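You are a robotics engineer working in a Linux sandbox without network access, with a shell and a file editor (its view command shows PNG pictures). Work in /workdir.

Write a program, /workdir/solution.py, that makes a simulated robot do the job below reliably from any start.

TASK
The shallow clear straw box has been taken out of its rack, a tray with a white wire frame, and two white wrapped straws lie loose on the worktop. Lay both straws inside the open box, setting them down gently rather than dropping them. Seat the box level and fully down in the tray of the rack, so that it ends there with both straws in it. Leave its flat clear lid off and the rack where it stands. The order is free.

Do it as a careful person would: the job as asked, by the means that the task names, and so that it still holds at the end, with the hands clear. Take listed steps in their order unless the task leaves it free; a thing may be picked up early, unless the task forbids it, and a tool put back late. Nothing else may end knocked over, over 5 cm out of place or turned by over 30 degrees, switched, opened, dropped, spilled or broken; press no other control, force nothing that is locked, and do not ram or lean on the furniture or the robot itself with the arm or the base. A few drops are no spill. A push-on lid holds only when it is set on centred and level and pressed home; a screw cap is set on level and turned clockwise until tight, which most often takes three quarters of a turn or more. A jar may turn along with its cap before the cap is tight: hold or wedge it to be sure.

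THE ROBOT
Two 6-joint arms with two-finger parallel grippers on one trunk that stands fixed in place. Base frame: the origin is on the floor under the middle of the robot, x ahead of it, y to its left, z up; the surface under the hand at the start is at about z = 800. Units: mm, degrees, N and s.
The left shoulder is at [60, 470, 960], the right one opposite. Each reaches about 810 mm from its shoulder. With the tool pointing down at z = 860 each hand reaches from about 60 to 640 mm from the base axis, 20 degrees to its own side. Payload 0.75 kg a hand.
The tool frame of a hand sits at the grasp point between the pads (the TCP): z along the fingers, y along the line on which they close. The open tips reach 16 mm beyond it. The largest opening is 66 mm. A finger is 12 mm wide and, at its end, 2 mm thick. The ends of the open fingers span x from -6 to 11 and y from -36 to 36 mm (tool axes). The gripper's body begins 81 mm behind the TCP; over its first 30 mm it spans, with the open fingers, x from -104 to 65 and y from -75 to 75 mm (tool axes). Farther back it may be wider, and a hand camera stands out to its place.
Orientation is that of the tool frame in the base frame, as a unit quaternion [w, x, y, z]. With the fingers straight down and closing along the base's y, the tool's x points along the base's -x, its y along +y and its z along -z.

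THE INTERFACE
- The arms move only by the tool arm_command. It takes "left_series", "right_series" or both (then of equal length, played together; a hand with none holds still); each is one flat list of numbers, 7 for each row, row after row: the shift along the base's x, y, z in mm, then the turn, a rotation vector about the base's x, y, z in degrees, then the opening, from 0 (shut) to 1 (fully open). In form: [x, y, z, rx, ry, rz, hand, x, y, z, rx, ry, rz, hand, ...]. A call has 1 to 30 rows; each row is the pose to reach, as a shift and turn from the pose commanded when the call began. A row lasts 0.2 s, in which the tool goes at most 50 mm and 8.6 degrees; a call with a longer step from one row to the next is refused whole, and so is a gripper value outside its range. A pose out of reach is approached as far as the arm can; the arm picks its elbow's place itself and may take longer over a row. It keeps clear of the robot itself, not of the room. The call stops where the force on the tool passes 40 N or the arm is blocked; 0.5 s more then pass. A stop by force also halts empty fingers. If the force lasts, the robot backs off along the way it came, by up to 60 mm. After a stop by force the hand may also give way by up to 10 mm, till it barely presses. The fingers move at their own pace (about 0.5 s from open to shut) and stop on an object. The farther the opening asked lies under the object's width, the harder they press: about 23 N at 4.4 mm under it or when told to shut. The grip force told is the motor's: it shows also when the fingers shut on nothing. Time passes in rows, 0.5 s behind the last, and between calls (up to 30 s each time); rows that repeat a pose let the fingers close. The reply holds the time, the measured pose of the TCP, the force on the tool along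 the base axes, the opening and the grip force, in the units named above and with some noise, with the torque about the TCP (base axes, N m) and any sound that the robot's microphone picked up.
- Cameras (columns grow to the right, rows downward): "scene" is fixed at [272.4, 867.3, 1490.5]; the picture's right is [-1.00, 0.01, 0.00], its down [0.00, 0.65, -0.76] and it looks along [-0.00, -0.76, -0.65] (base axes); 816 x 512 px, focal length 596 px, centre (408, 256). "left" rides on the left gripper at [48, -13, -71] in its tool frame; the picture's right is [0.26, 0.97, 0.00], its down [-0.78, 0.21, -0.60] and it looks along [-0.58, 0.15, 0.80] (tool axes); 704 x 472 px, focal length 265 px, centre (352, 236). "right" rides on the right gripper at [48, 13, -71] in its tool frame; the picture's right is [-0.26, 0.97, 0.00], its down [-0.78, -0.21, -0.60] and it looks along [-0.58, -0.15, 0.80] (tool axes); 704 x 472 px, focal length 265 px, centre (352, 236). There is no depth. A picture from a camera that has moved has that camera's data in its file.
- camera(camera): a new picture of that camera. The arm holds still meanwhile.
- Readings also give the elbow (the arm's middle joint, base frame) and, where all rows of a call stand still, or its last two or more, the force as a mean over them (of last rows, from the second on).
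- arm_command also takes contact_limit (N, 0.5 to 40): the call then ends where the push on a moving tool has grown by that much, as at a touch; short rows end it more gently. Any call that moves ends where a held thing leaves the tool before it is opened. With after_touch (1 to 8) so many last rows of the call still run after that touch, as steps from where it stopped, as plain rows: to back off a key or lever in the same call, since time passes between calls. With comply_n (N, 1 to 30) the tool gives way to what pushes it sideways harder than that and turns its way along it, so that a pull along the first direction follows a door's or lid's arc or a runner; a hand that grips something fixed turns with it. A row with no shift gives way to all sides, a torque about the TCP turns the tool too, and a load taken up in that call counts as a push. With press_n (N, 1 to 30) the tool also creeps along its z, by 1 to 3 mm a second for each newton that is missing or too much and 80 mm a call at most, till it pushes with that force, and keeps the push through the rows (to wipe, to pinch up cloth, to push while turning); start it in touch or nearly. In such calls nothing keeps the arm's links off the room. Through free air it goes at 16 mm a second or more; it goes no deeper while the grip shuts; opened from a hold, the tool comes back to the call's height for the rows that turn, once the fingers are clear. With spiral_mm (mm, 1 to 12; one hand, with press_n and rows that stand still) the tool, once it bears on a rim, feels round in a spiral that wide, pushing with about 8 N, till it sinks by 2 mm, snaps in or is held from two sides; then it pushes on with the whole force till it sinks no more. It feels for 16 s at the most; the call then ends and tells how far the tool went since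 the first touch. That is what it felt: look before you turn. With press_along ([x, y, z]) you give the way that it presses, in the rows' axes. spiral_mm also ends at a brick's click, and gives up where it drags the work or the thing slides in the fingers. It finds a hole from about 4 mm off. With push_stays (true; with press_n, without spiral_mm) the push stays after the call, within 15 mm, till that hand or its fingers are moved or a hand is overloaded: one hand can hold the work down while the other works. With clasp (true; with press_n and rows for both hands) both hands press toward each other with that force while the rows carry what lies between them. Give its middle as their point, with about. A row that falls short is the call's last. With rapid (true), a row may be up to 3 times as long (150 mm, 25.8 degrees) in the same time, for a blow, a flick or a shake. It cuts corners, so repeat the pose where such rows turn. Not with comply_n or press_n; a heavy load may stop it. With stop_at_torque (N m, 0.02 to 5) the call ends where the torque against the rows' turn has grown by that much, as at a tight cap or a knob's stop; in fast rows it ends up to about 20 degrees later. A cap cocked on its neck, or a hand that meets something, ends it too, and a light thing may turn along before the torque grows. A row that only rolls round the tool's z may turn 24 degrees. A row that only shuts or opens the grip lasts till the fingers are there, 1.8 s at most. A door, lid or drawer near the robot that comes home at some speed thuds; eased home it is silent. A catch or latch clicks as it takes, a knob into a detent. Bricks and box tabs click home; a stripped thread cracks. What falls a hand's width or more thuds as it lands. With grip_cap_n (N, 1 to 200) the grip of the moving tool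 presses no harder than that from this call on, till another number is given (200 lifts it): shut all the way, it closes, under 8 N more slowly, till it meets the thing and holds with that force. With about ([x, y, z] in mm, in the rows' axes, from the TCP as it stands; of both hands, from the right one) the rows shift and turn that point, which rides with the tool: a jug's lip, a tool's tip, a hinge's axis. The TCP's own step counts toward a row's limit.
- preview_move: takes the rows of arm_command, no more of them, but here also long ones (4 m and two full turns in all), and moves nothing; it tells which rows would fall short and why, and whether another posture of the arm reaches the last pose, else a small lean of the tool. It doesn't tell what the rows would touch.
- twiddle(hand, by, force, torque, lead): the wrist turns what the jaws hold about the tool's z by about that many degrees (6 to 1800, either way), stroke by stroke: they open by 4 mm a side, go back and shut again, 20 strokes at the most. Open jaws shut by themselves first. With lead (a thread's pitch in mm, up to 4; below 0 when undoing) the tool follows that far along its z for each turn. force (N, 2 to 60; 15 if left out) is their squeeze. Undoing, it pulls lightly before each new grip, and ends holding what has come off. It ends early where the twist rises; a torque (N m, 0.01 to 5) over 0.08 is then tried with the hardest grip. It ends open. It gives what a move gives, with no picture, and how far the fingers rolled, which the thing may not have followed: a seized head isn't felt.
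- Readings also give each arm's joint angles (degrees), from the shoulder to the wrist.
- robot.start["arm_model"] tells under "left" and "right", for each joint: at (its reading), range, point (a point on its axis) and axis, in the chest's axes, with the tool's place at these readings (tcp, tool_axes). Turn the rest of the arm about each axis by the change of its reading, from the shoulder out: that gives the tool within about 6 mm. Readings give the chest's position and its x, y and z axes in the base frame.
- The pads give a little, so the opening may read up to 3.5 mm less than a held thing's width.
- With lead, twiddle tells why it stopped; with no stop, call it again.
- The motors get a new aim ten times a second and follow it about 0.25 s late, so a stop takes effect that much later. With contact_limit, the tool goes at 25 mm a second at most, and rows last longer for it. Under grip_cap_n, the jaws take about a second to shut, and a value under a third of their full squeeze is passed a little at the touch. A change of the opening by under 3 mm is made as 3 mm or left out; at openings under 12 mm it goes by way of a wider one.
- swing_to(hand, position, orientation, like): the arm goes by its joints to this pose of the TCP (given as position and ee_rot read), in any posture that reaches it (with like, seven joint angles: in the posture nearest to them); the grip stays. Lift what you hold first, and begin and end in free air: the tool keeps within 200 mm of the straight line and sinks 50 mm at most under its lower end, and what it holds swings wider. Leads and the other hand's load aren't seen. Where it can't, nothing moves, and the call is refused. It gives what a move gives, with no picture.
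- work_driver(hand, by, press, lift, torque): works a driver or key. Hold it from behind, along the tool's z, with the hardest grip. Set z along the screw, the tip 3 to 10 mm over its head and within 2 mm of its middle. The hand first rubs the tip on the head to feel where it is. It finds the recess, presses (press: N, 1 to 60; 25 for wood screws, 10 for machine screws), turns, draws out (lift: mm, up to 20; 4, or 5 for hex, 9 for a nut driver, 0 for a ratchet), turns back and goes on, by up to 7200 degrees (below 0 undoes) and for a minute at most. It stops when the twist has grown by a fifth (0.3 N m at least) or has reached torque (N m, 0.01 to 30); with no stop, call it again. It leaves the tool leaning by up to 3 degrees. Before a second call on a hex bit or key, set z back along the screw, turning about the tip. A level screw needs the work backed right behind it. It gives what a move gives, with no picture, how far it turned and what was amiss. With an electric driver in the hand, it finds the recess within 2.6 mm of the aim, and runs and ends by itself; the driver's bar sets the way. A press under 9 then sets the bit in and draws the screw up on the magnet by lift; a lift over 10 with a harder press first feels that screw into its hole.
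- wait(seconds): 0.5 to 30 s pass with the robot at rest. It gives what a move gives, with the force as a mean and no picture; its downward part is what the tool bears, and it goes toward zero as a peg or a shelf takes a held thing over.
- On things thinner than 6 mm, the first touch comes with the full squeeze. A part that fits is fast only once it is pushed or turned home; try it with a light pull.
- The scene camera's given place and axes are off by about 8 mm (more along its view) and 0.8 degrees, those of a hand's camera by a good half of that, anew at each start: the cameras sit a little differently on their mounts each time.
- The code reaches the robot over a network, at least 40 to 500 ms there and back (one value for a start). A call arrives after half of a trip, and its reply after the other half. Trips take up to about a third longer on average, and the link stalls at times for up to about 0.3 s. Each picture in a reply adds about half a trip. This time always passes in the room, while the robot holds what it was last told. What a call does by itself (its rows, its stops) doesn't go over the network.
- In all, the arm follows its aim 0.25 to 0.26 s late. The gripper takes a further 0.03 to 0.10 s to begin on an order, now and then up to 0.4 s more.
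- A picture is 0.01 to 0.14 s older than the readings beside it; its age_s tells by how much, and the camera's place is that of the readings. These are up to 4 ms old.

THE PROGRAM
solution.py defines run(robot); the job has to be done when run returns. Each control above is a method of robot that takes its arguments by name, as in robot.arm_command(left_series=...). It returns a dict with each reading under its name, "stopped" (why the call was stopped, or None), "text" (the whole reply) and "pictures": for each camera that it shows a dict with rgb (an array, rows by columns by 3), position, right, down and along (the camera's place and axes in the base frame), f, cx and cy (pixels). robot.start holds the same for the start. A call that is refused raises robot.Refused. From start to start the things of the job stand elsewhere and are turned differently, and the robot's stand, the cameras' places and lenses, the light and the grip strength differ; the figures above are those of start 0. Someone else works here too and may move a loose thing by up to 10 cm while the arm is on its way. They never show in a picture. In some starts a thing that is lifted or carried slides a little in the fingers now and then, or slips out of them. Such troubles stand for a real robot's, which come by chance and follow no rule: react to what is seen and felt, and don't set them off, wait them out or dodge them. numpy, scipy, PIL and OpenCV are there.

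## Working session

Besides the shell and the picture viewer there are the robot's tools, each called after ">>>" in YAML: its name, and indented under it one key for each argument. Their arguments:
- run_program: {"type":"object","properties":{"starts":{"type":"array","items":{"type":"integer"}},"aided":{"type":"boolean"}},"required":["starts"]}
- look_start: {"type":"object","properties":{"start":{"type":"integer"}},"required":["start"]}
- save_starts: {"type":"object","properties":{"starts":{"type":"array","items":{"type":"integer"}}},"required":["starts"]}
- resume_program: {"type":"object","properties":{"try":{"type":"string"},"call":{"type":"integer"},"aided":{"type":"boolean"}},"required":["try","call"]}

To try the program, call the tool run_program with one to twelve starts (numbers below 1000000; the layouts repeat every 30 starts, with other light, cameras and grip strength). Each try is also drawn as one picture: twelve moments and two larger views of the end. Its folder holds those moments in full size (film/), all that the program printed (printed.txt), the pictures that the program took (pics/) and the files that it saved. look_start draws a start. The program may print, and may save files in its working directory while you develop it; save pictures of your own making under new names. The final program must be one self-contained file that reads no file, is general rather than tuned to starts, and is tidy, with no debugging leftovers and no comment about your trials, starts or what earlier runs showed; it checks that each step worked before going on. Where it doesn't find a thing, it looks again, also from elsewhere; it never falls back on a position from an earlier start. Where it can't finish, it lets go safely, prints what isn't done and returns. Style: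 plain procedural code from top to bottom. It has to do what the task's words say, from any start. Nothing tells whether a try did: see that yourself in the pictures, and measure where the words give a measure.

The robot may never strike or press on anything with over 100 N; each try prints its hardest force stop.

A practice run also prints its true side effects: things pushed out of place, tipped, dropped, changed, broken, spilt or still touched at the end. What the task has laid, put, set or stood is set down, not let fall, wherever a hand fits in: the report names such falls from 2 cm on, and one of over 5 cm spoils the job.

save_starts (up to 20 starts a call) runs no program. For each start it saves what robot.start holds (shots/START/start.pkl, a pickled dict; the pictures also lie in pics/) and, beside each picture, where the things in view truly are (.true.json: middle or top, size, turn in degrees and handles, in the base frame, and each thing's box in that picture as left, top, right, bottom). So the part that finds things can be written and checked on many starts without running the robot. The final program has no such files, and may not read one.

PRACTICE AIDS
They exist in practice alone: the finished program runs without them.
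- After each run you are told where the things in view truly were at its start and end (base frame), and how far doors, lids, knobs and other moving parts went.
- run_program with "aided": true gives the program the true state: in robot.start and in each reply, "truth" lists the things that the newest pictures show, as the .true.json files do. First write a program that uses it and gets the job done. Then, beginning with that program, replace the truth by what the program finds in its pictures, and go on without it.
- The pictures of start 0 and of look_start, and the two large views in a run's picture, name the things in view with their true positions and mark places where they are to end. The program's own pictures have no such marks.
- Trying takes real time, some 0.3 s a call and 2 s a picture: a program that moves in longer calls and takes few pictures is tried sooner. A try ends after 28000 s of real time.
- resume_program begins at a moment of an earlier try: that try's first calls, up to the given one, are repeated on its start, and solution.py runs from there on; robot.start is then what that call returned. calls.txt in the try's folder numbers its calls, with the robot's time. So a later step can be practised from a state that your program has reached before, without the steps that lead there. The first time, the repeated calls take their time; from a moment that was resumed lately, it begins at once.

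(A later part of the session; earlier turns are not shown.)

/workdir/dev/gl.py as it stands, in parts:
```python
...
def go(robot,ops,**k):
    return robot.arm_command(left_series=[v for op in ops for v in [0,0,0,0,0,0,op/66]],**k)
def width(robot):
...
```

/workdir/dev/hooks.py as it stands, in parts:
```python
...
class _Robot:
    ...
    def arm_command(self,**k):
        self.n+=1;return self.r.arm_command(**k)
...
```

View /workdir/runs/008_start15/film.png

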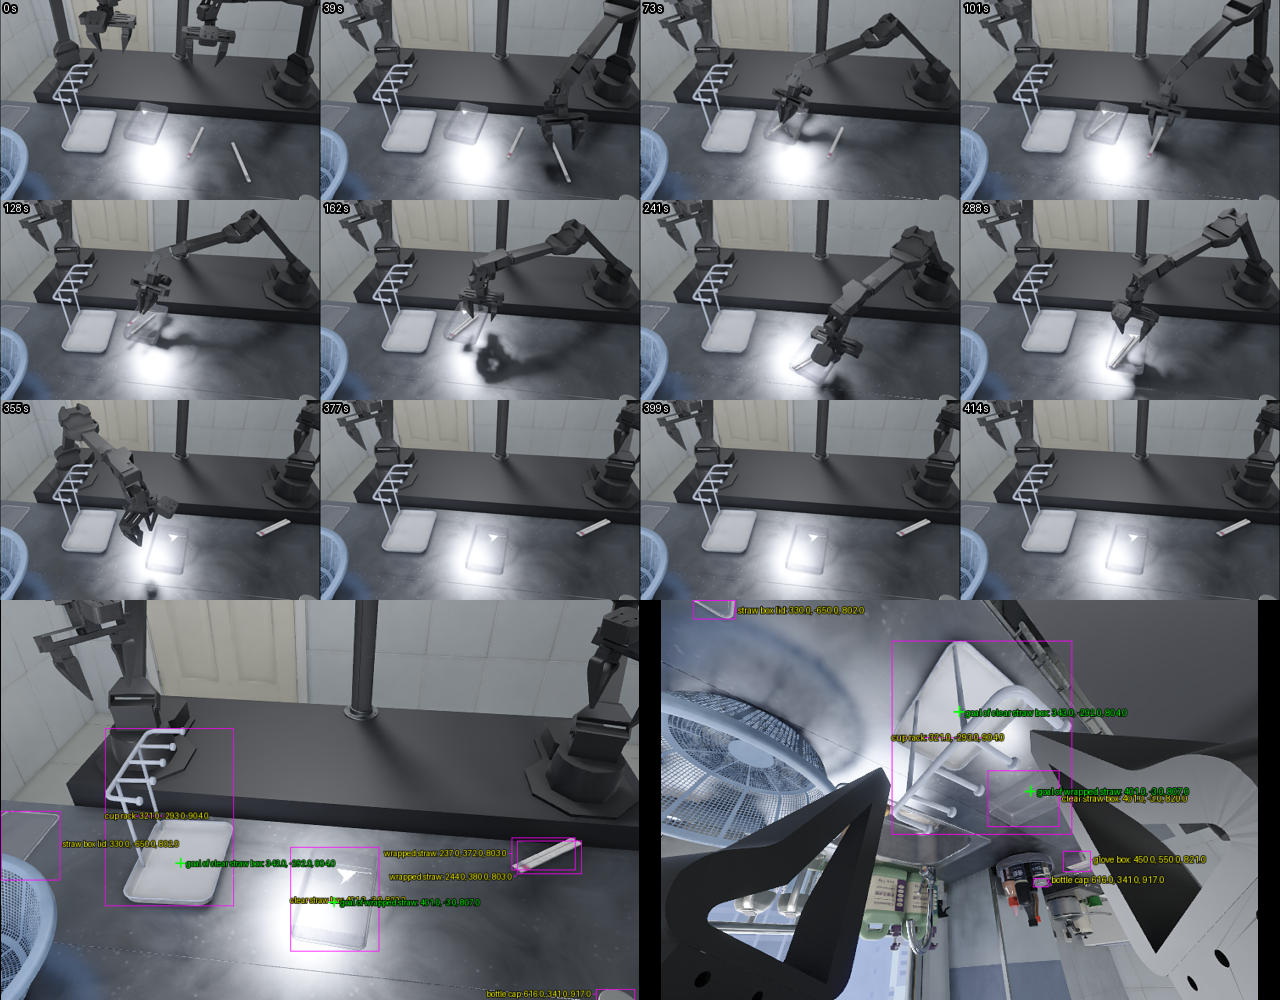

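```bash
cd /workdir && head -120 runs/008_start15/trace.txt | cut -c1-190; cat solution.py | head -40
```

```text
#1 move l [ 247.6  142.8 1080.    -0.1    0.3    0.6] err [ 0.6  0.1 -0.4 -0.  -0.1  0. ]  F [-0.8, 2.1, -5.3] op 66.0 t 2.6
#2 move r [ 271.  -222.2 1126.1   -0.     0.3   -0.5] err [-0.1  0.2 -0.6 -0.  -0.   0. ]  F [2.1, 3.6, 2.2] op 66.0 t 5.2
#3 move l [ 230.  400. 1090.  -55.  -15.    0.] err [-0.9  1.3  5.4  0.4 -0.1 -1.7]  F [2.2, -2.5, 0.3] op 66.0 t 9.2
#4 move r [ 230. -400. 1090.   55.  -15.    0.] err [-1.5 -2.   4.1  0.1 -0.2  1.3]  F [0.8, -1.6, -1.4] op 66.0 t 12.8
#7 LOOK 0 ['scene', 'left', 'right'] hunt ['rack', 'box', 'first straw', 'second straw'] 17.1s
     rack   seen [ 340.9 -293.2  799.6   93.3    0.1    0.1]  332 330 328 8 13 2 329 195 297 ERR [-2.  -1.2 -0.4  0.3  0. ]
     box    seen [288.2 -96.1 800.3  78.9  -0.5  -0.3]  88 88 11 11 9 21 -13 -20 -24 ERR [-1.  -2.2  0.3 -1.1  0. ]
     first  seen [413.1 233.4 799.8 102.6  -0.    0. ]  90 90 90 90 83 82 37 ERR [ 0.1 -0.6 -0.2 -0.4  0. ]
     second seen [347.1  88.3 800.2  71.5   0.   -0.3]  64 84 83 83 83 82 34 ERR [-0.9 -0.7  0.2 -0.5  0. ]
CHOOSE first straw ('3.7', 'left', array([ 0. , 10.4, 14.6, 90. , 30. , -0. ]), array([ 285.5, -109.8,  803.2,   58.9,   -0.6,   -0.1])) 0.1s
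#8 move l [ 373.7  206.8  938.9 -167.4   30.    -0.1] err [-10.6  -8.6  -1.2  -2.3  -0.3  -1. ]  F [3.4, -6.0, 0.4] op 66.0 t 35.3
#10 LOOK 1 ['left', 'scene'] hunt ['first straw'] 0.9s
     rack   seen [ 344.6 -291.4  799.5   93.2    0.1    0.1]  t218/1.0 ERR [ 1.6  0.7 -0.5  0.2  0. ]
     box    seen [291.9 -94.1 800.2  78.6  -0.8  -0.3]  t71/1.0 ERR [ 2.8 -0.4  0.2 -1.4  0. ]
     first  seen [417.4 234.7 800.  102.5  -0.    0.1]  t67/1.0 55 45 32 55 55 55 ERR [ 4.4  0.7 -0.  -0.5  0. ]
     second seen [351.4  90.1 800.4  71.6   0.   -0.5]  t62/1.0 ERR [ 3.4  1.1  0.4 -0.4  0. ]
#11 move l [ 407.3  232.5  859.6 -167.6   29.9   -0. ] err [-4.2  1.1 -1.2 -0.2 -0.7 -0.1]  F [2.4, -2.9, -1.3] op 66.0 t 39.2
#13 LOOK 2 ['left', 'scene'] hunt ['first straw'] 0.9s
     rack   seen [ 344.4 -290.9  799.5   93.1    0.2    0.1]  t222/1.0 ERR [ 1.4  1.1 -0.5  0.1  0. ]
     box    seen [291.8 -93.6 800.2  78.5  -0.9  -0.3]  t74/1.0 ERR [ 2.7  0.1  0.2 -1.5  0. ]
     first  seen [418.  235.2 800.  102.3  -0.    0.1]  t61/0.9 45 47 44 28 17 31 ERR [ 5.1  1.2 -0.  -0.7  0. ]
     second seen [351.4  90.5 800.4  71.7  -0.   -0.6]  t42/1.0 ERR [ 3.4  1.5  0.4 -0.3  0. ]
#14 fingers l 30 -> 29.9 0.2 [ 403.1  233.   858.5 -168.1   29.6   -0.3]
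#15 move l [ 407.9  232.9  841.6 -167.7   29.9   -0.1] err [ 0.8 -1.4  2.6  0.3  0.1  0.8]  F [3.5, -4.0, -0.7] op 29.9 t 43.4
#16 move l [ 407.9  232.9  841.6 -167.7   29.9   -0.1] err [-1.1  0.5 -2.2 -0.5 -0.3 -0.7]  F [3.3, -4.7, -2.0] op 29.9 t 45.2
#17 move l [ 407.9  232.9  841.6 -167.7   29.9   -0.1] err [ 0.6 -1.2  1.6  0.2  0.2  0.3]  F [0.9, -0.5, -0.8] op 29.9 t 47.0
#18 move l [ 407.9  232.9  821.3 -167.7   29.9   -0.1] err [-2.5  0.9 -1.6 -0.2 -0.5  0.2]  F [-1.2, 2.5, -2.4] op 29.9 t 49.1
#19 move l [ 407.9  232.9  814.6 -167.7   29.9   -0.1] err [ 1.4 -0.3  1.   0.1  0.   0.1] touch F [0.7, 0.9, -1.1] op 29.9 t 51.1
#20 fingers l 0 -> 8.5 5.8 [ 409.3  232.6  815.8 -167.4   30.     0.1]
#21 move l [ 409.3  232.6  869.9 -167.4   30.     0.1] err [ 4.   0.5  1.8  0.4  0.7 -0.1]  F [-0.8, 0.7, -2.8] op 8.5 t 57.3
#22 move l [ 281.2 -102.9  869.9 -212.1   30.    -1.1] err [ 1.2  2.3 -9.8  0.2  0.1 -1.9]  F [-4.9, 17.1, -3.9] op 8.5 t 62.3
#23 move l [ 281.2 -102.9  869.9 -212.1   30.    -1.1] err [ 1.5 -0.5  1.3  0.   0.4  0.2]  F [0.0, 1.0, -2.4] op 8.5 t 64.2
#24 move l [ 281.2 -102.9  869.9 -212.1   30.    -1.1] err [ 0.2  0.   1.   0.3 -0.2  0.1]  F [-1.4, 4.2, -2.4] op 8.5 t 66.0
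#26 LOOK 3 ['left', 'scene'] hunt ['box'] 1.2s
     rack   seen [ 344.5 -291.   799.5   93.2    0.2    0.1]  t228/1.0 ERR [ 1.5  1.  -0.5  0.2  0. ]
     box    seen [292.  -94.1 800.3  78.4  -0.9  -0.2]  t40/0.7 40 13 32 22 18 ERR [ 2.9 -0.4  0.3 -1.6  0. ]
     first  ---- [ 287.9 -106.1  853.5   58.7   -1.     0.5] left t3/0.3 ERR [-3.1  5.8 -2.5 -0.3  1. ]
     second seen [351.   90.6 800.3  71.8  -0.   -0.6]  t45/1.0 ERR [ 3.   1.6  0.3 -0.2  0. ]
#27 move l [ 281.6 -103.5  869.5 -212.1   29.9   -1.1] err [ 0.4 -0.5  2.  -0.2  0.3 -0. ]  F [-2.6, 9.5, -2.3] op 8.5 t 69.1
#28 move l [ 281.6 -103.5  869.5 -212.1   29.9   -1.1] err [-0.8 -0.1 -1.3  0.4 -0.2  0.2]  F [4.1, -14.7, 2.0] op 8.5 t 71.0
#29 move l [ 281.6 -103.5  828.6 -212.1   29.9   -1.1] err [-1.4  2.4 -3.8 -0.4 -0.5 -0.3]  F [-2.3, 12.1, -3.5] op 8.5 t 73.4
#30 move l [ 281.6 -103.5  828.6 -212.1   29.9   -1.1] err [-0.1 -1.9  3.1 -0.1  0.1  0.3]  F [-0.5, -1.8, -0.3] op 8.5 t 75.3
#31 move l [ 281.6 -103.5  828.6 -212.1   29.9   -1.1] err [ 0.6  1.   0.1  0.3  0.1 -0.1]  F [1.5, -4.5, -0.8] op 8.5 t 77.2
#32 move l [ 281.6 -103.5  817.1 -212.1   29.9   -1.1] err [-0.3  0.5 -0.9 -0.2  0.  -0.1] touch F [1.0, -2.8, -0.4] op 8.5 t 79.3
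#33 fingers l 22 -> 21.4 0.0 [ 281.3 -103.2  816.6 -212.1   29.9   -1.2]
#34 move l [ 281.3 -103.2  880.  -212.1   29.9   -1.2] err [ 0.3 -2.1 -2.6 -0.1  0.2 -0. ]  F [2.6, -6.7, -1.6] op 21.4 t 83.6
#35 move l [ 254.1  -78.9  942.6 -212.3   30.1   -1.2] err [0.9 0.5 3.6 0.3 0.2 0.2]  F [2.2, -10.6, 1.6] op 21.4 t 86.1
#36 fingers l 66.0 -> 66.0 0.0 [ 255.   -78.3  946.2 -212.    30.3   -1.2]
#38 LOOK 4 ['left', 'scene'] hunt ['first straw'] 0.8s
     rack   seen [ 341.9 -289.3  799.5   93.     0.2    0.2]  t250/1.0 ERR [-1.1  2.7 -0.5  0.   0. ]
     box    seen [289.8 -90.9 800.   78.8  -0.8  -0.2]  t133/1.0 ERR [ 0.7  2.8  0.  -1.2  0. ]
     first  seen [ 292.3 -110.1  804.3   57.9   -1.1   -1.2]  t45/1.0 38 37 27 31 39 33 ERR [ 0.2  3.9  0.3 -1.1  0. ]
     second seen [350.4  92.4 800.3  71.5  -0.   -0.5]  t47/1.0 ERR [ 2.4  3.4  0.3 -0.5  0. ]
CHOOSE second straw ('2.5', 'left', array([ 0. , 10.4, 14.6, 90. , 30. , -0. ]), array([ 287.1, -104.7,  802.8,   58.8,   -0.9,    0.1])) 0.1s
#39 move l [ 302.1   91.   938.5 -198.5   30.5   -0. ] err [-4.   3.   1.8 -0.2 -0.2  0.5]  F [1.8, -5.1, -0.2] op 66.0 t 92.0
#41 LOOK 5 ['left', 'scene'] hunt ['second straw'] 0.7s
     rack   seen [ 342.  -289.3  799.5   93.     0.2    0.2]  t229/1.0 ERR [-1.   2.8 -0.5 -0.   0. ]
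     box    seen [289.9 -91.  800.   79.   -0.7  -0.2]  t134/1.0 ERR [ 0.8  2.8 -0.  -1.   0. ]
     first  seen [ 292.2 -109.7  803.7   58.3   -3.    -1. ] box t43/1.0 ERR [ 0.   4.2 -0.3 -0.7  0. ]
     second seen [350.6  92.4 800.3  71.5  -0.   -0.6]  t75/1.0 63 63 63 63 62 62 ERR [ 2.6  3.4  0.3 -0.5  0. ]
#42 move l [ 340.5   95.7  859.8 -198.5   30.6   -0. ] err [-2.6  1.8 -0.3 -0.  -0.7  0.1]  F [-1.0, 4.6, -2.7] op 66.0 t 95.4
#44 LOOK 6 ['left', 'scene'] hunt ['second straw'] 0.6s
     rack   seen [ 341.7 -289.3  799.5   93.     0.2    0.3]  t223/1.0 ERR [-1.3  2.7 -0.5  0.   0. ]
     box    seen [289.5 -91.4 799.9  78.8  -0.7  -0.1]  t72/1.0 ERR [ 0.4  2.4 -0.1 -1.2  0. ]
     first  seen [ 291.6 -110.1  803.7   58.    -3.8   -1. ] box t23/1.0 ERR [-0.6  3.7 -0.3 -1.   0. ]
     second seen [350.2  92.3 800.4  71.4  -0.   -0.6]  t75/1.0 63 61 54 62 62 62 ERR [ 2.1  3.3  0.4 -0.6  0. ]
#45 fingers l 30 -> 29.9 0.2 [ 338.3   97.8  860.3 -198.4   29.8    0.4]
#46 move l [ 340.1   95.6  841.9 -198.6   30.6   -0. ] err [-2.5  0.4 -1.7 -0.2 -0.5  0.3]  F [-2.4, 3.1, -2.0] op 29.9 t 99.4
#47 move l [ 340.1   95.6  841.9 -198.6   30.6   -0. ] err [ 0.8  0.3  1.1  0.1  0.1 -0.1]  F [-3.8, 9.2, -2.7] op 29.9 t 101.1
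#48 move l [ 340.1   95.6  821.6 -198.6   30.6   -0. ] err [-1.5  0.9 -1.3 -0.  -0.4  0. ]  F [-2.4, 6.5, -2.5] op 29.9 t 103.3
#49 move l [ 340.1   95.6  814.9 -198.6   30.6   -0. ] err [ 0.2 -1.1  1.6  0.1  0.3  0.3] touch F [-1.3, 2.7, 0.0] op 29.9 t 105.3
#50 move l [ 340.1   95.6  813.3 -198.6   30.6   -0. ] err [ 0.9 -1.8  2.5 -0.2  0.4  0.1] touch F [1.6, -3.5, -0.8] op 29.9 t 107.0
#51 fingers l 0 -> 10.5 5.6 [ 340.7   93.5  815.6 -198.5   30.9    0.3]
#52 move l [ 340.7   93.5  869.3 -198.5   30.9    0.3] err [ 3.7 -1.9  1.6  0.   0.8 -0.3]  F [2.8, -6.1, -1.2] op 10.5 t 113.1
#53 move l [ 278.8 -100.6  869.4 -211.6   30.2   -0.4] err [ 2.9  0.6 -8.3  0.4  0.4 -1. ]  F [-3.7, 16.7, -3.3] op 10.5 t 116.7
#54 move l [ 278.8 -100.6  869.4 -211.6   30.2   -0.4] err [-0.2 -0.7  1.6 -0.1  0.1  0. ]  F [0.4, -2.4, -1.8] op 10.5 t 118.4
#56 LOOK 7 ['left', 'scene'] hunt ['box'] 1.1s
     rack   seen [ 341.6 -289.5  799.5   93.     0.3    0.3]  t233/1.0 ERR [-1.4  2.6 -0.5  0.   0. ]
     box    seen [289.8 -91.5 799.9  78.8  -0.7  -0.1]  t34/0.7 6 35 14 13 ERR [ 0.8  2.3 -0.1 -1.2  0. ]
     first  seen [ 292.1 -109.7  803.9   58.6   -5.1   -1.1] box t25/1.0 ERR [-0.   4.1 -0.2 -0.4  0. ]
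     second seen [ 286.  -107.5  854.6   56.7    1.7    1.4] left t13/0.5 ERR [-2.9  3.5 -3.4 -2.3  0. ]
#57 move l [ 278.3  -98.6  868.3 -211.1   31.4   -3.4] err [ 1.   0.4 -1.8  0.2 -0.2 -0.1]  F [-2.0, 6.3, -2.9] op 10.5 t 121.7
#58 move l [ 278.3  -98.6  868.3 -211.1   31.4   -3.4] err [ 0.5 -0.2  3.3  0.2  0.2  0.4]  F [0.0, 2.1, -1.7] op 10.5 t 123.4
#59 move l [ 278.3  -98.6  868.3 -211.1   31.4   -3.4] err [-0.7  0.1 -4.2 -0.3 -0.2 -0.5]  F [-0.9, 7.5, -3.7] op 10.5 t 125.2
#61 LOOK 8 ['left', 'scene'] hunt [] 1.1s
     rack   seen [ 341.6 -289.4  799.5   93.     0.3    0.3]  t232/1.0 ERR [-1.4  2.6 -0.5  0.   0. ]
     box    seen [289.9 -91.3 800.   78.7  -0.6  -0.1]  t41/0.8 27 8 39 20 18 ERR [ 0.8  2.5 -0.  -1.3  0. ]
     first  seen [ 292.  -109.6  803.7   59.    -6.4   -1.2] box t27/0.9 ERR [-0.2  4.1 -0.3  0.   0. ]
     second seen [ 284.2 -104.8  846.3   57.9   -0.    -0. ] left t18/0.3 ERR [-4.8  4.2 -6.7 -3.1  3. ]
#62 move l [ 280.8  -99.1  870.5 -211.1   31.    -4.6] err [-0.7 -0.5 -0.  -0.3  0.  -0.1]  F [1.0, -2.2, -2.9] op 10.5 t 128.3
#64 LOOK 9 ['left', 'scene'] hunt [] 1.1s
     rack   seen [ 341.6 -289.4  799.5   93.     0.3    0.3]  t233/1.0 ERR [-1.4  2.6 -0.5  0.   0. ]
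     box    seen [289.9 -91.2 800.   78.6  -0.6  -0.1]  t52/0.7 8 29 37 25 18 ERR [ 0.8  2.6 -0.  -1.4  0. ]
     first  seen [ 292.1 -109.4  803.6   59.1   -7.7   -1.2] box t38/1.0 ERR [-0.1  4.3 -0.4  0.1  0. ]
     second seen [ 285.1 -106.   853.1   57.7   -0.1   -0. ] left t14/0.3 ERR [-5.9  3.  -7.9 -4.3  4. ]
#65 move l [ 282.   -99.   871.5 -210.9   30.8   -5.3] err [-0.  -0.2  1.5  0.5  0.2  0.4]  F [-3.9, 16.3, -5.1] op 10.5 t 131.3
#66 move l [ 282.   -99.   830.4 -210.9   30.8   -5.3] err [-0.6  1.6 -1.7 -0.3 -0.5 -0.1]  F [-2.2, 8.6, -3.9] op 10.5 t 133.9
#67 move l [ 282.   -99.   818.9 -210.9   30.8   -5.3] err [ 0.6  0.5  1.6 -0.   0.1 -0.1] touch F [-3.7, 16.1, -2.7] op 10.5 t 136.1
#68 fingers l 22 -> 21.6 0.1 [ 282.7  -98.9  820.8 -210.8   31.    -5.2]
#69 move l [ 282.7  -98.9  880.  -210.8   31.    -5.2] err [ 1.7 -1.6  2.4  0.3  0.7  0.1]  F [2.4, -8.7, -0.4] op 21.6 t 140.1
#70 move l [ 246.1  -79.8  942.2 -210.4   31.8   -5.1] err [-0.4 -0.4  2.4  0.2 -0.   0.2]  F [-0.6, -5.5, -0.3] op 21.6 t 142.5
#71 fingers l 66.0 -> 66.0 0.1 [ 245.9  -80.7  944.8 -210.3   31.8   -4.8]
#73 LOOK 10 ['left', 'scene'] hunt ['second straw'] 0.8s
     rack   seen [ 341.8 -289.4  799.4   93.     0.3    0.1]  t251/1.0 ERR [-1.2  2.6 -0.6  0.   0. ]
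     box    seen [290.2 -91.2 799.8  78.9  -0.6  -0.3]  t177/1.0 ERR [ 1.1  2.6 -0.2 -1.1  0. ]
     first  seen [ 293.2 -109.1  803.6   59.    -7.8   -1.3] box t44/1.0 ERR [ 1.   4.6 -0.4  0.   0. ]
     second seen [279.5 -88.  803.4  57.   -0.    0. ]  t33/0.7 36 13 33 7 11 34 ERR [-17.5  15.   -0.6  -1.    0. ]
   route r least 0.31 0.9s
   route r least 0.31 0.8s
CHOOSE box ('6.8', 'right', array([ 29.5, -87.7,  34. ,  -0. ,  15. ,   0. ]), array([ 341.7, -286.4,  803.3,   93. ,    0.3,    0.1])) 1.7s
CHOOSE box ('4.1', 'left', array([58.7,  3. , 35. , 90. , -0. ,  0. ]), array([424.2,  34.2, 800. ,  64.1,   0. ,   0. ])) 0.3s
#74 move l [310.4  -7.8 992.1 -75.8 -10.9   0. ] err [ 5.   0.1  1.2  1.1 -1.9  0. ]  F [-2.3, 4.1, -2.1] op 66.0 t 154.0
#76 LOOK 11 ['left', 'scene'] hunt ['box'] 1.2s
     rack   seen [ 342.1 -289.2  799.4   92.9    0.3    0. ]  t328/1.0 ERR [-0.9  2.8 -0.6 -0.1  0. ]
     box    seen [290.  -90.6 799.6  79.2  -0.5  -0.3]  t157/1.0 147 146 146 143 143 28 ERR [ 0.9  3.3 -0.4 -0.8  0. ]
     first  seen [ 293.3 -108.6  803.6   59.    -7.9   -1.3] box t50/1.0 ERR [ 1.   5.1 -0.5  0.   0. ]
     second seen [279.5 -87.8 803.5  56.8   0.   -0.1] box t43/0.6 ERR [-17.5  15.2  -0.5  -1.2   0. ]
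#77 move l [ 297.8  -32.6  873.1 -190.8    0.3   -0.5] err [-2.1  2.4 -9.1 -0.2 -0.7 -2.6]  F [-2.4, 4.5, -3.7] op 66.0 t 161.7
#79 LOOK 12 ['left', 'scene'] hunt ['box'] 1.1s
     rack   seen [ 341.7 -289.1  799.4   93.     0.3    0.1]  t223/1.0 ERR [-1.2  3.  -0.6  0.   0. ]
import cv2, numpy as np, time
def go(robot,ops,**k):
    return robot.arm_command(left_series=[v for op in ops for v in [0,0,0,0,0,0,op/66]],**k)
def width(robot):
    g=robot.camera(camera='left')['pictures']['left']['rgb'].astype(float).mean(2);W=[]
    for row in range(20,130,2):
        d=np.gradient(cv2.GaussianBlur(g[row:row+1],(0,0),1)[0]);o=[]
        for sg in (1,-1):
            k=330+(sg*d[330:450]).argmax();a,b,c=sg*d[k-1:k+2];o.append(k+.5*(a-c)/(a-2*b+c))
        W.append(o[1]-o[0])
    return np.median(W)
def run(robot):
    out=open('trace.txt','w');sg=[1]
    def timed(ops):
        sg[0]*=-1
        return robot.arm_command(left_series=[v for i,op in enumerate(ops) for v in [0,0,6*sg[0]*(i+1),0,0,0,op/66]])
    robot.arm_command(left_series=[0,0,40,0,0,0,30/66,0,0,80,0,0,0,30/66])
    for a,op in ((13.0,11),(15.5,10.7)):
      for n in (1,2,3):
        o=[]
        for i in range(12):
            go(robot,[66]);r0=go(robot,[a,a]);time.sleep(np.random.rand()*.1);r=timed([op]*n);w=go(robot,[op])
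            o.append('%.1f>%.1f/%.0f@%.1f>%.1f'%(r0['left_opening'],r['left_opening'],r['left_grasp_force'],r['clock']-r0['clock'],w['left_opening']))
        print(a,op,n,*o,file=out,flush=True)
```

```bash
cd /workdir && cat dev/gl.py > solution.py && cat >> solution.py <<'EOF'
def run(robot):
    out=open('trace.txt','w');rng=np.random.default_rng(5)
    print('w0 %.2f'%width(robot),file=out,flush=True)
    for i in range(50):
        go(robot,[30,30]);time.sleep(rng.random()*.1)
        r=go(robot,[rng.uniform(17.2,19.5)]*2);p=r['left_opening']
        target=p-np.round(p-10.5);time.sleep(rng.random()*.1)
        a=go(robot,[target+.3]);o=['%.1f/%.1f@%.1f'%(a['left_opening'],a['left_grasp_force'],a['clock']-r['clock'])]
        m=a['left_opening']
        for n in (3,8):
            a=go(robot,[m]*n);o.append('%.1f/%.1f'%(a['left_opening'],a['left_grasp_force']))
        print(i,'p %.1f target %.1f'%(p,target),*o,file=out,flush=True)
        if a['left_opening']<9.5: break
    go(robot,[30,30]);print('w1 %.2f'%width(robot),file=out,flush=True)
EOF
```

```text
(no output)
```

>>> resume_program:
  try: "008_start15"
  call: 19

```text
start 15: the program ran to its end; ended at 391 s after 253 calls; force stops 0; side effects: none; picture: runs/020_start15/film.png
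truly, at the start (base frame, mm): wrapped straw middle [348.0, 89.0, 803.0], turned -108.0 degrees; clear straw box middle [289.0, -94.0, 820.0], turned -100.0 degrees; wrapped straw middle [413.0, 234.0, 803.0], turned -77.0 degrees; cup rack top [343.0, -292.0, 804.0], turned 93.0 degrees; cup rack middle [321.0, -293.0, 904.0], turned 93.0 degrees
truly, at the end (base frame, mm): wrapped straw middle [348.0, 89.0, 803.0], turned -108.0 degrees; clear straw box middle [289.0, -94.0, 820.0], turned -100.0 degrees; wrapped straw middle [419.0, 233.0, 803.0], turned -77.0 degrees; cup rack top [343.0, -292.0, 804.0], turned 93.0 degrees; sesame oil bottle middle [616.0, 341.0, 870.0], turned -30.0 degrees; bottle cap middle [616.0, 341.0, 917.0], turned -30.0 degrees; vinegar bottle middle [671.0, 299.0, 880.0], turned -20.0 degrees; chilli oil bottle middle [663.0, 356.0, 877.0], turned -50.0 degrees; cup rack middle [321.0, -293.0, 904.0], turned 93.0 degrees; pepper jar middle [638.0, 428.0, 863.0], turned -90.0 degrees; bottle cap middle [663.0, 356.0, 930.0], turned -50.0 degrees; bottle cap middle [671.0, 299.0, 954.0], turned -20.0 degrees; jar lid middle [638.0, 428.0, 902.0], turned -90.0 degrees; turntable tray middle [691.0, 378.0, 820.0], turned to -0.0 degrees (shut 0.0, open 360.0); spice turntable middle [691.0, 378.0, 805.0], turned -90.0 degrees; glove box middle [450.0, 550.0, 821.0], turned -90.0 degrees
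truly, parts that move: turntable tray turns from 0 (shut) to 360 (open) degrees: -0 at the start, -0 to -0 on the way, -0 at the end
```

```bash
cd /workdir && cat runs/020_start15/trace.txt
```

```text
w0 36.37
0 p 19.0 target 11.0 11.2/0.6@0.8 11.2/0.9 11.2/1.7
1 p 17.3 target 10.3 11.1/2.1@1.0 11.1/2.5 11.1/3.1
2 p 17.0 target 11.0 11.2/0.8@1.0 11.2/1.3 11.2/1.1
3 p 18.4 target 10.4 11.1/2.8@1.0 11.1/2.0 11.1/2.4
4 p 19.0 target 11.0 11.2/1.1@1.1 11.2/1.3 11.2/1.1
5 p 18.4 target 10.4 11.1/2.3@1.0 11.1/2.5 11.1/2.5
6 p 17.2 target 10.2 11.1/3.0@0.8 11.2/0.6 11.2/1.4
7 p 19.4 target 10.4 11.1/2.9@1.0 11.1/2.8 11.1/2.5
8 p 19.0 target 11.0 11.2/1.6@0.8 11.2/1.1 11.2/1.1
9 p 19.4 target 10.4 11.1/2.4@0.9 11.1/2.1 11.1/2.1
10 p 17.2 target 10.2 11.1/2.6@1.0 11.2/1.1 11.2/1.0
11 p 17.3 target 10.3 11.1/2.2@0.8 11.1/2.3 11.1/2.6
12 p 18.0 target 10.0 11.1/3.1@1.0 11.2/0.2 11.2/1.0
13 p 18.4 target 10.4 11.1/2.9@0.8 11.1/2.2 11.1/2.5
14 p 18.0 target 10.0 11.1/2.9@1.1 11.2/1.0 11.2/1.0
15 p 18.4 target 10.4 11.1/2.6@0.8 11.1/2.6 11.1/2.1
16 p 19.0 target 11.0 11.2/1.0@0.8 11.2/1.1 11.2/1.3
17 p 18.4 target 10.4 11.1/2.2@1.1 11.1/2.6 11.1/2.1
18 p 19.0 target 11.0 11.2/0.6@1.0 11.2/0.8 11.2/0.7
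19 p 19.4 target 10.4 11.1/2.6@1.0 11.1/2.2 11.1/2.4
20 p 18.0 target 10.0 11.1/2.9@1.0 11.2/1.2 11.2/1.1
21 p 17.3 target 10.3 11.1/2.4@1.0 11.1/2.6 11.1/2.4
22 p 18.0 target 10.0 11.1/3.2@0.8 11.2/1.3 11.2/1.2
23 p 18.4 target 10.4 11.1/2.2@1.0 11.1/2.4 11.1/2.8
24 p 19.0 target 11.0 11.2/0.9@1.0 11.2/0.8 11.2/0.4
25 p 19.4 target 10.4 11.1/2.7@0.8 11.1/2.2 11.1/1.8
26 p 17.2 target 10.2 11.1/3.1@1.0 11.2/1.4 11.2/1.2
27 p 18.4 target 10.4 11.1/2.2@1.0 11.1/2.8 11.1/2.3
28 p 19.0 target 11.0 11.2/0.8@1.0 11.2/0.6 11.2/0.9
29 p 17.3 target 10.3 11.1/2.3@1.0 11.1/2.5 11.1/2.2
30 p 19.0 target 11.0 11.2/0.6@1.0 11.2/1.1 11.2/0.9
31 p 19.4 target 10.4 11.1/2.5@0.8 11.1/3.0 11.1/2.4
32 p 17.2 target 10.2 11.1/2.7@1.0 11.2/1.0 11.2/1.3
33 p 19.4 target 10.4 11.1/2.2@0.8 11.1/2.2 11.1/2.7
34 p 18.0 target 10.0 11.1/2.8@1.0 11.2/0.9 11.2/1.2
35 p 18.4 target 10.4 11.1/2.7@1.0 11.1/2.6 11.1/2.1
36 p 18.0 target 10.0 11.1/3.0@1.0 11.2/1.2 11.2/1.3
37 p 17.3 target 10.3 11.1/2.4@1.0 11.1/2.7 11.1/1.9
38 p 19.0 target 11.0 11.2/1.0@1.1 11.2/0.9 11.2/1.2
39 p 18.4 target 10.4 11.1/2.0@1.0 11.1/2.4 11.1/2.6
40 p 18.0 target 10.0 11.1/3.0@1.0 11.2/1.1 11.2/0.9
41 p 18.4 target 10.4 11.1/2.7@1.1 11.1/2.4 11.1/2.8
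42 p 19.0 target 11.0 11.2/0.7@1.0 11.2/1.2 11.2/1.8
43 p 17.3 target 10.3 11.1/2.0@1.0 11.1/2.7 11.1/2.0
44 p 18.0 target 10.0 11.1/2.9@0.9 11.2/1.2 11.2/1.0
45 p 18.4 target 10.4 11.1/2.4@1.1 11.1/2.3 11.1/2.4
46 p 18.0 target 10.0 11.1/3.3@0.8 11.2/0.8 11.2/1.6
47 p 19.4 target 10.4 11.1/2.5@0.9 11.1/2.6 11.1/2.5
48 p 19.0 target 11.0 11.2/1.1@1.0 11.2/0.8 11.2/0.5
49 p 17.3 target 10.3 11.1/2.4@0.9 11.1/2.1 11.1/2.5
w1 34.91
```

```bash
cd /workdir && cat dev/gl.py > solution.py && cat >> solution.py <<'EOF'
def run(robot):
    out=open('trace.txt','w');rng=np.random.default_rng(5)
    def series(tag,asks,n):
      for i in range(n):
        go(robot,[66,66]);go(robot,[30,30]);time.sleep(rng.random()*.1)
        r=go(robot,[18]*2);p=r['left_opening']
        time.sleep(rng.random()*.1)
        a=go(robot,asks);o=['%.1f/%.1f@%.1f'%(a['left_opening'],a['left_grasp_force'],a['clock']-r['clock'])]
        time.sleep(1.5)
        for k in (3,8):
            a=go(robot,[asks[-1]]*k);o.append('%.1f/%.1f'%(a['left_opening'],a['left_grasp_force']))
        print(tag,i,'p %.1f'%p,*o,a['left_position'][2],a['left_ft_force'][2],file=out,flush=True)
        if a['left_opening']<9.5: return False
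      return True
    if not series('A',[10.8],8): return
    if not series('B',[10.35,10.8],25): return
    for k in range(4):
        robot.arm_command(left_series=[0,0,-2,0,0,0,10.8/66]*3)
        if not series('B down %d'%(2*k+2),[10.35,10.8],4): return
EOF
```

```text
(no output)
```

>>> resume_program:
  try: "008_start15"
  call: 19

```text
start 15: the program ran to its end; ended at 614 s after 298 calls; force stops 0; side effects: straw is still touched; picture: runs/021_start15/film.png
truly, at the start (base frame, mm): wrapped straw middle [348.0, 89.0, 803.0], turned -108.0 degrees; clear straw box middle [289.0, -94.0, 820.0], turned -100.0 degrees; wrapped straw middle [413.0, 234.0, 803.0], turned -77.0 degrees; cup rack top [343.0, -292.0, 804.0], turned 93.0 degrees; cup rack middle [321.0, -293.0, 904.0], turned 93.0 degrees
truly, at the end (base frame, mm): wrapped straw middle [348.0, 89.0, 803.0], turned -108.0 degrees; clear straw box middle [289.0, -94.0, 820.0], turned -100.0 degrees; wrapped straw middle [416.0, 232.0, 803.0], turned -77.0 degrees; cup rack top [343.0, -292.0, 804.0], turned 93.0 degrees; sesame oil bottle middle [616.0, 341.0, 870.0], turned -30.0 degrees; bottle cap middle [616.0, 341.0, 917.0], turned -30.0 degrees; vinegar bottle middle [671.0, 299.0, 880.0], turned -20.0 degrees; chilli oil bottle middle [663.0, 356.0, 877.0], turned -50.0 degrees; cup rack middle [321.0, -293.0, 904.0], turned 93.0 degrees; pepper jar middle [638.0, 428.0, 863.0], turned -90.0 degrees; bottle cap middle [663.0, 356.0, 930.0], turned -50.0 degrees; bottle cap middle [671.0, 299.0, 954.0], turned -20.0 degrees; jar lid middle [638.0, 428.0, 902.0], turned -90.0 degrees; turntable tray middle [691.0, 378.0, 820.0], turned to -0.0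 degrees (shut 0.0, open 360.0); spice turntable middle [691.0, 378.0, 805.0], turned -90.0 degrees; glove box middle [450.0, 550.0, 821.0], turned -90.0 degrees
truly, parts that move: turntable tray turns from 0 (shut) to 360 (open) degrees: -0 at the start, -0 to -0 on the way, -0 at the end
```

```bash
cd /workdir && cat runs/021_start15/trace.txt
```

```text
A 0 p 18.0 11.1/0.2@1.8 11.1/0.6 11.1/0.5 815.9 -0.5
A 1 p 18.0 11.2/0.9@5.6 11.2/0.3 11.2/0.5 816.2 0.0
A 2 p 18.0 11.1/0.4@0.8 11.2/0.3 11.2/0.8 816.3 0.4
A 3 p 18.0 11.2/0.8@5.5 11.2/0.7 11.2/0.6 816.4 -0.6
A 4 p 18.0 11.2/0.7@5.6 11.2/0.3 11.2/1.2 816.3 -0.5
A 5 p 18.0 11.2/0.8@5.6 11.2/0.7 11.2/0.3 817.1 0.4
A 6 p 18.0 11.2/0.1@5.7 11.2/0.3 11.2/0.0 817.1 0.0
A 7 p 18.0 11.2/1.3@5.6 11.2/0.3 11.2/1.1 817.0 0.9
B 0 p 18.0 10.9/2.4@1.2 10.9/2.5 10.9/2.7 817.2 1.2
B 1 p 17.7 11.1/0.9@1.0 11.1/1.2 11.1/1.2 817.1 -0.1
B 2 p 18.0 10.9/2.0@1.2 10.9/2.4 10.9/2.5 817.8 1.1
B 3 p 17.7 11.1/1.3@1.0 11.1/0.8 11.1/1.4 817.0 0.7
B 4 p 18.0 10.9/2.5@1.3 10.9/2.8 10.9/2.3 817.6 -0.9
B 5 p 18.0 10.9/1.8@1.3 10.9/2.1 10.9/2.6 817.6 0.7
B 6 p 17.9 11.1/1.0@1.7 11.1/1.2 11.1/1.4 818.2 0.5
B 7 p 18.0 10.9/2.8@1.2 10.9/2.7 10.9/2.3 818.1 2.6
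B 8 p 17.7 10.9/0.2@2.0 10.9/0.7 10.9/0.3 817.6 -0.3
B 9 p 18.0 10.5/2.3@1.2 10.5/2.5 10.5/1.9 817.5 0.8
B 10 p 17.9 16.3/0.4@1.9 10.9/0.0 10.9/0.0 817.8 0.2
B 11 p 18.0 10.5/1.7@1.3 10.5/1.4 10.5/1.7 817.3 -1.0
B 12 p 17.7 10.9/0.2@1.1 10.9/0.1 10.9/0.0 817.6 -0.3
B 13 p 17.7 10.9/0.2@5.8 10.9/0.3 10.9/0.5 817.1 0.0
B 14 p 18.0 10.5/1.7@1.3 10.5/1.2 10.5/1.3 817.5 0.4
B 15 p 18.4 10.5/0.1@5.8 10.5/0.7 10.5/0.9 817.2 -0.9
B 16 p 17.9 10.9/0.0@1.2 10.9/0.1 10.9/0.2 817.7 1.0
B 17 p 17.9 10.9/0.3@1.0 10.9/0.3 10.9/0.2 817.5 -0.4
B 18 p 18.0 10.5/2.3@1.3 10.5/1.8 10.5/1.5 817.9 0.5
B 19 p 17.7 10.7/0.1@5.9 10.7/0.6 10.7/0.3 817.9 0.6
B 20 p 18.0 10.5/1.7@1.0 10.5/1.7 10.5/1.9 817.9 0.6
B 21 p 18.4 10.5/1.1@5.8 10.5/1.0 10.5/1.0 817.6 0.2
B 22 p 17.9 10.9/0.1@1.2 10.9/0.0 10.9/0.2 817.3 -0.1
B 23 p 17.7 10.9/0.4@1.1 10.9/0.2 10.9/0.0 817.5 0.2
B 24 p 17.7 10.9/0.5@1.1 10.9/0.1 10.9/0.1 817.6 -1.1
B down 2 0 p 17.9 10.5/2.5@1.2 10.5/2.1 10.5/2.2 817.1 1.7
B down 2 1 p 18.4 10.5/1.3@5.7 10.5/1.0 10.5/0.9 816.8 2.0
B down 2 2 p 18.5 10.7/1.0@5.9 10.7/0.7 10.7/0.8 816.9 1.1
B down 2 3 p 17.9 10.9/0.0@1.1 10.9/0.1 10.9/0.0 816.6 0.1
B down 4 0 p 18.0 10.5/1.5@1.3 10.5/1.7 10.5/2.0 816.3 2.7
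B down 4 1 p 17.9 10.9/0.1@5.9 10.9/0.1 10.9/0.2 815.4 2.6
B down 4 2 p 18.0 10.5/1.7@1.2 10.5/1.8 10.5/1.2 815.3 2.4
B down 4 3 p 18.5 10.7/0.3@1.0 10.7/0.9 10.7/0.8 815.1 1.9
B down 6 0 p 17.7 10.9/1.1@5.9 10.9/0.4 10.9/0.3 814.1 3.6
B down 6 1 p 17.9 10.9/0.1@1.2 10.9/0.1 10.9/0.0 814.1 1.5
B down 6 2 p 17.9 10.5/2.3@1.2 10.5/2.1 10.5/2.0 814.1 4.2
B down 6 3 p 17.7 10.9/0.5@5.8 10.9/0.6 10.9/0.3 813.9 2.6
B down 8 0 p 17.9 10.7/1.1@1.8 10.7/1.1 10.7/0.7 813.9 5.2
B down 8 1 p 18.4 10.9/1.4@1.2 10.9/0.8 10.9/1.2 813.8 6.2
B down 8 2 p 17.7 10.9/0.1@5.8 10.9/0.0 10.9/0.1 813.9 7.2
B down 8 3 p 18.5 10.9/1.0@5.8 10.9/0.1 10.9/0.9 814.1 4.8
```

```bash
cd /workdir && export OMP_NUM_THREADS=1 OPENBLAS_NUM_THREADS=1 && python dev/lk.py 8:2l,3l,8l,10l
```

```text
(no output)
```

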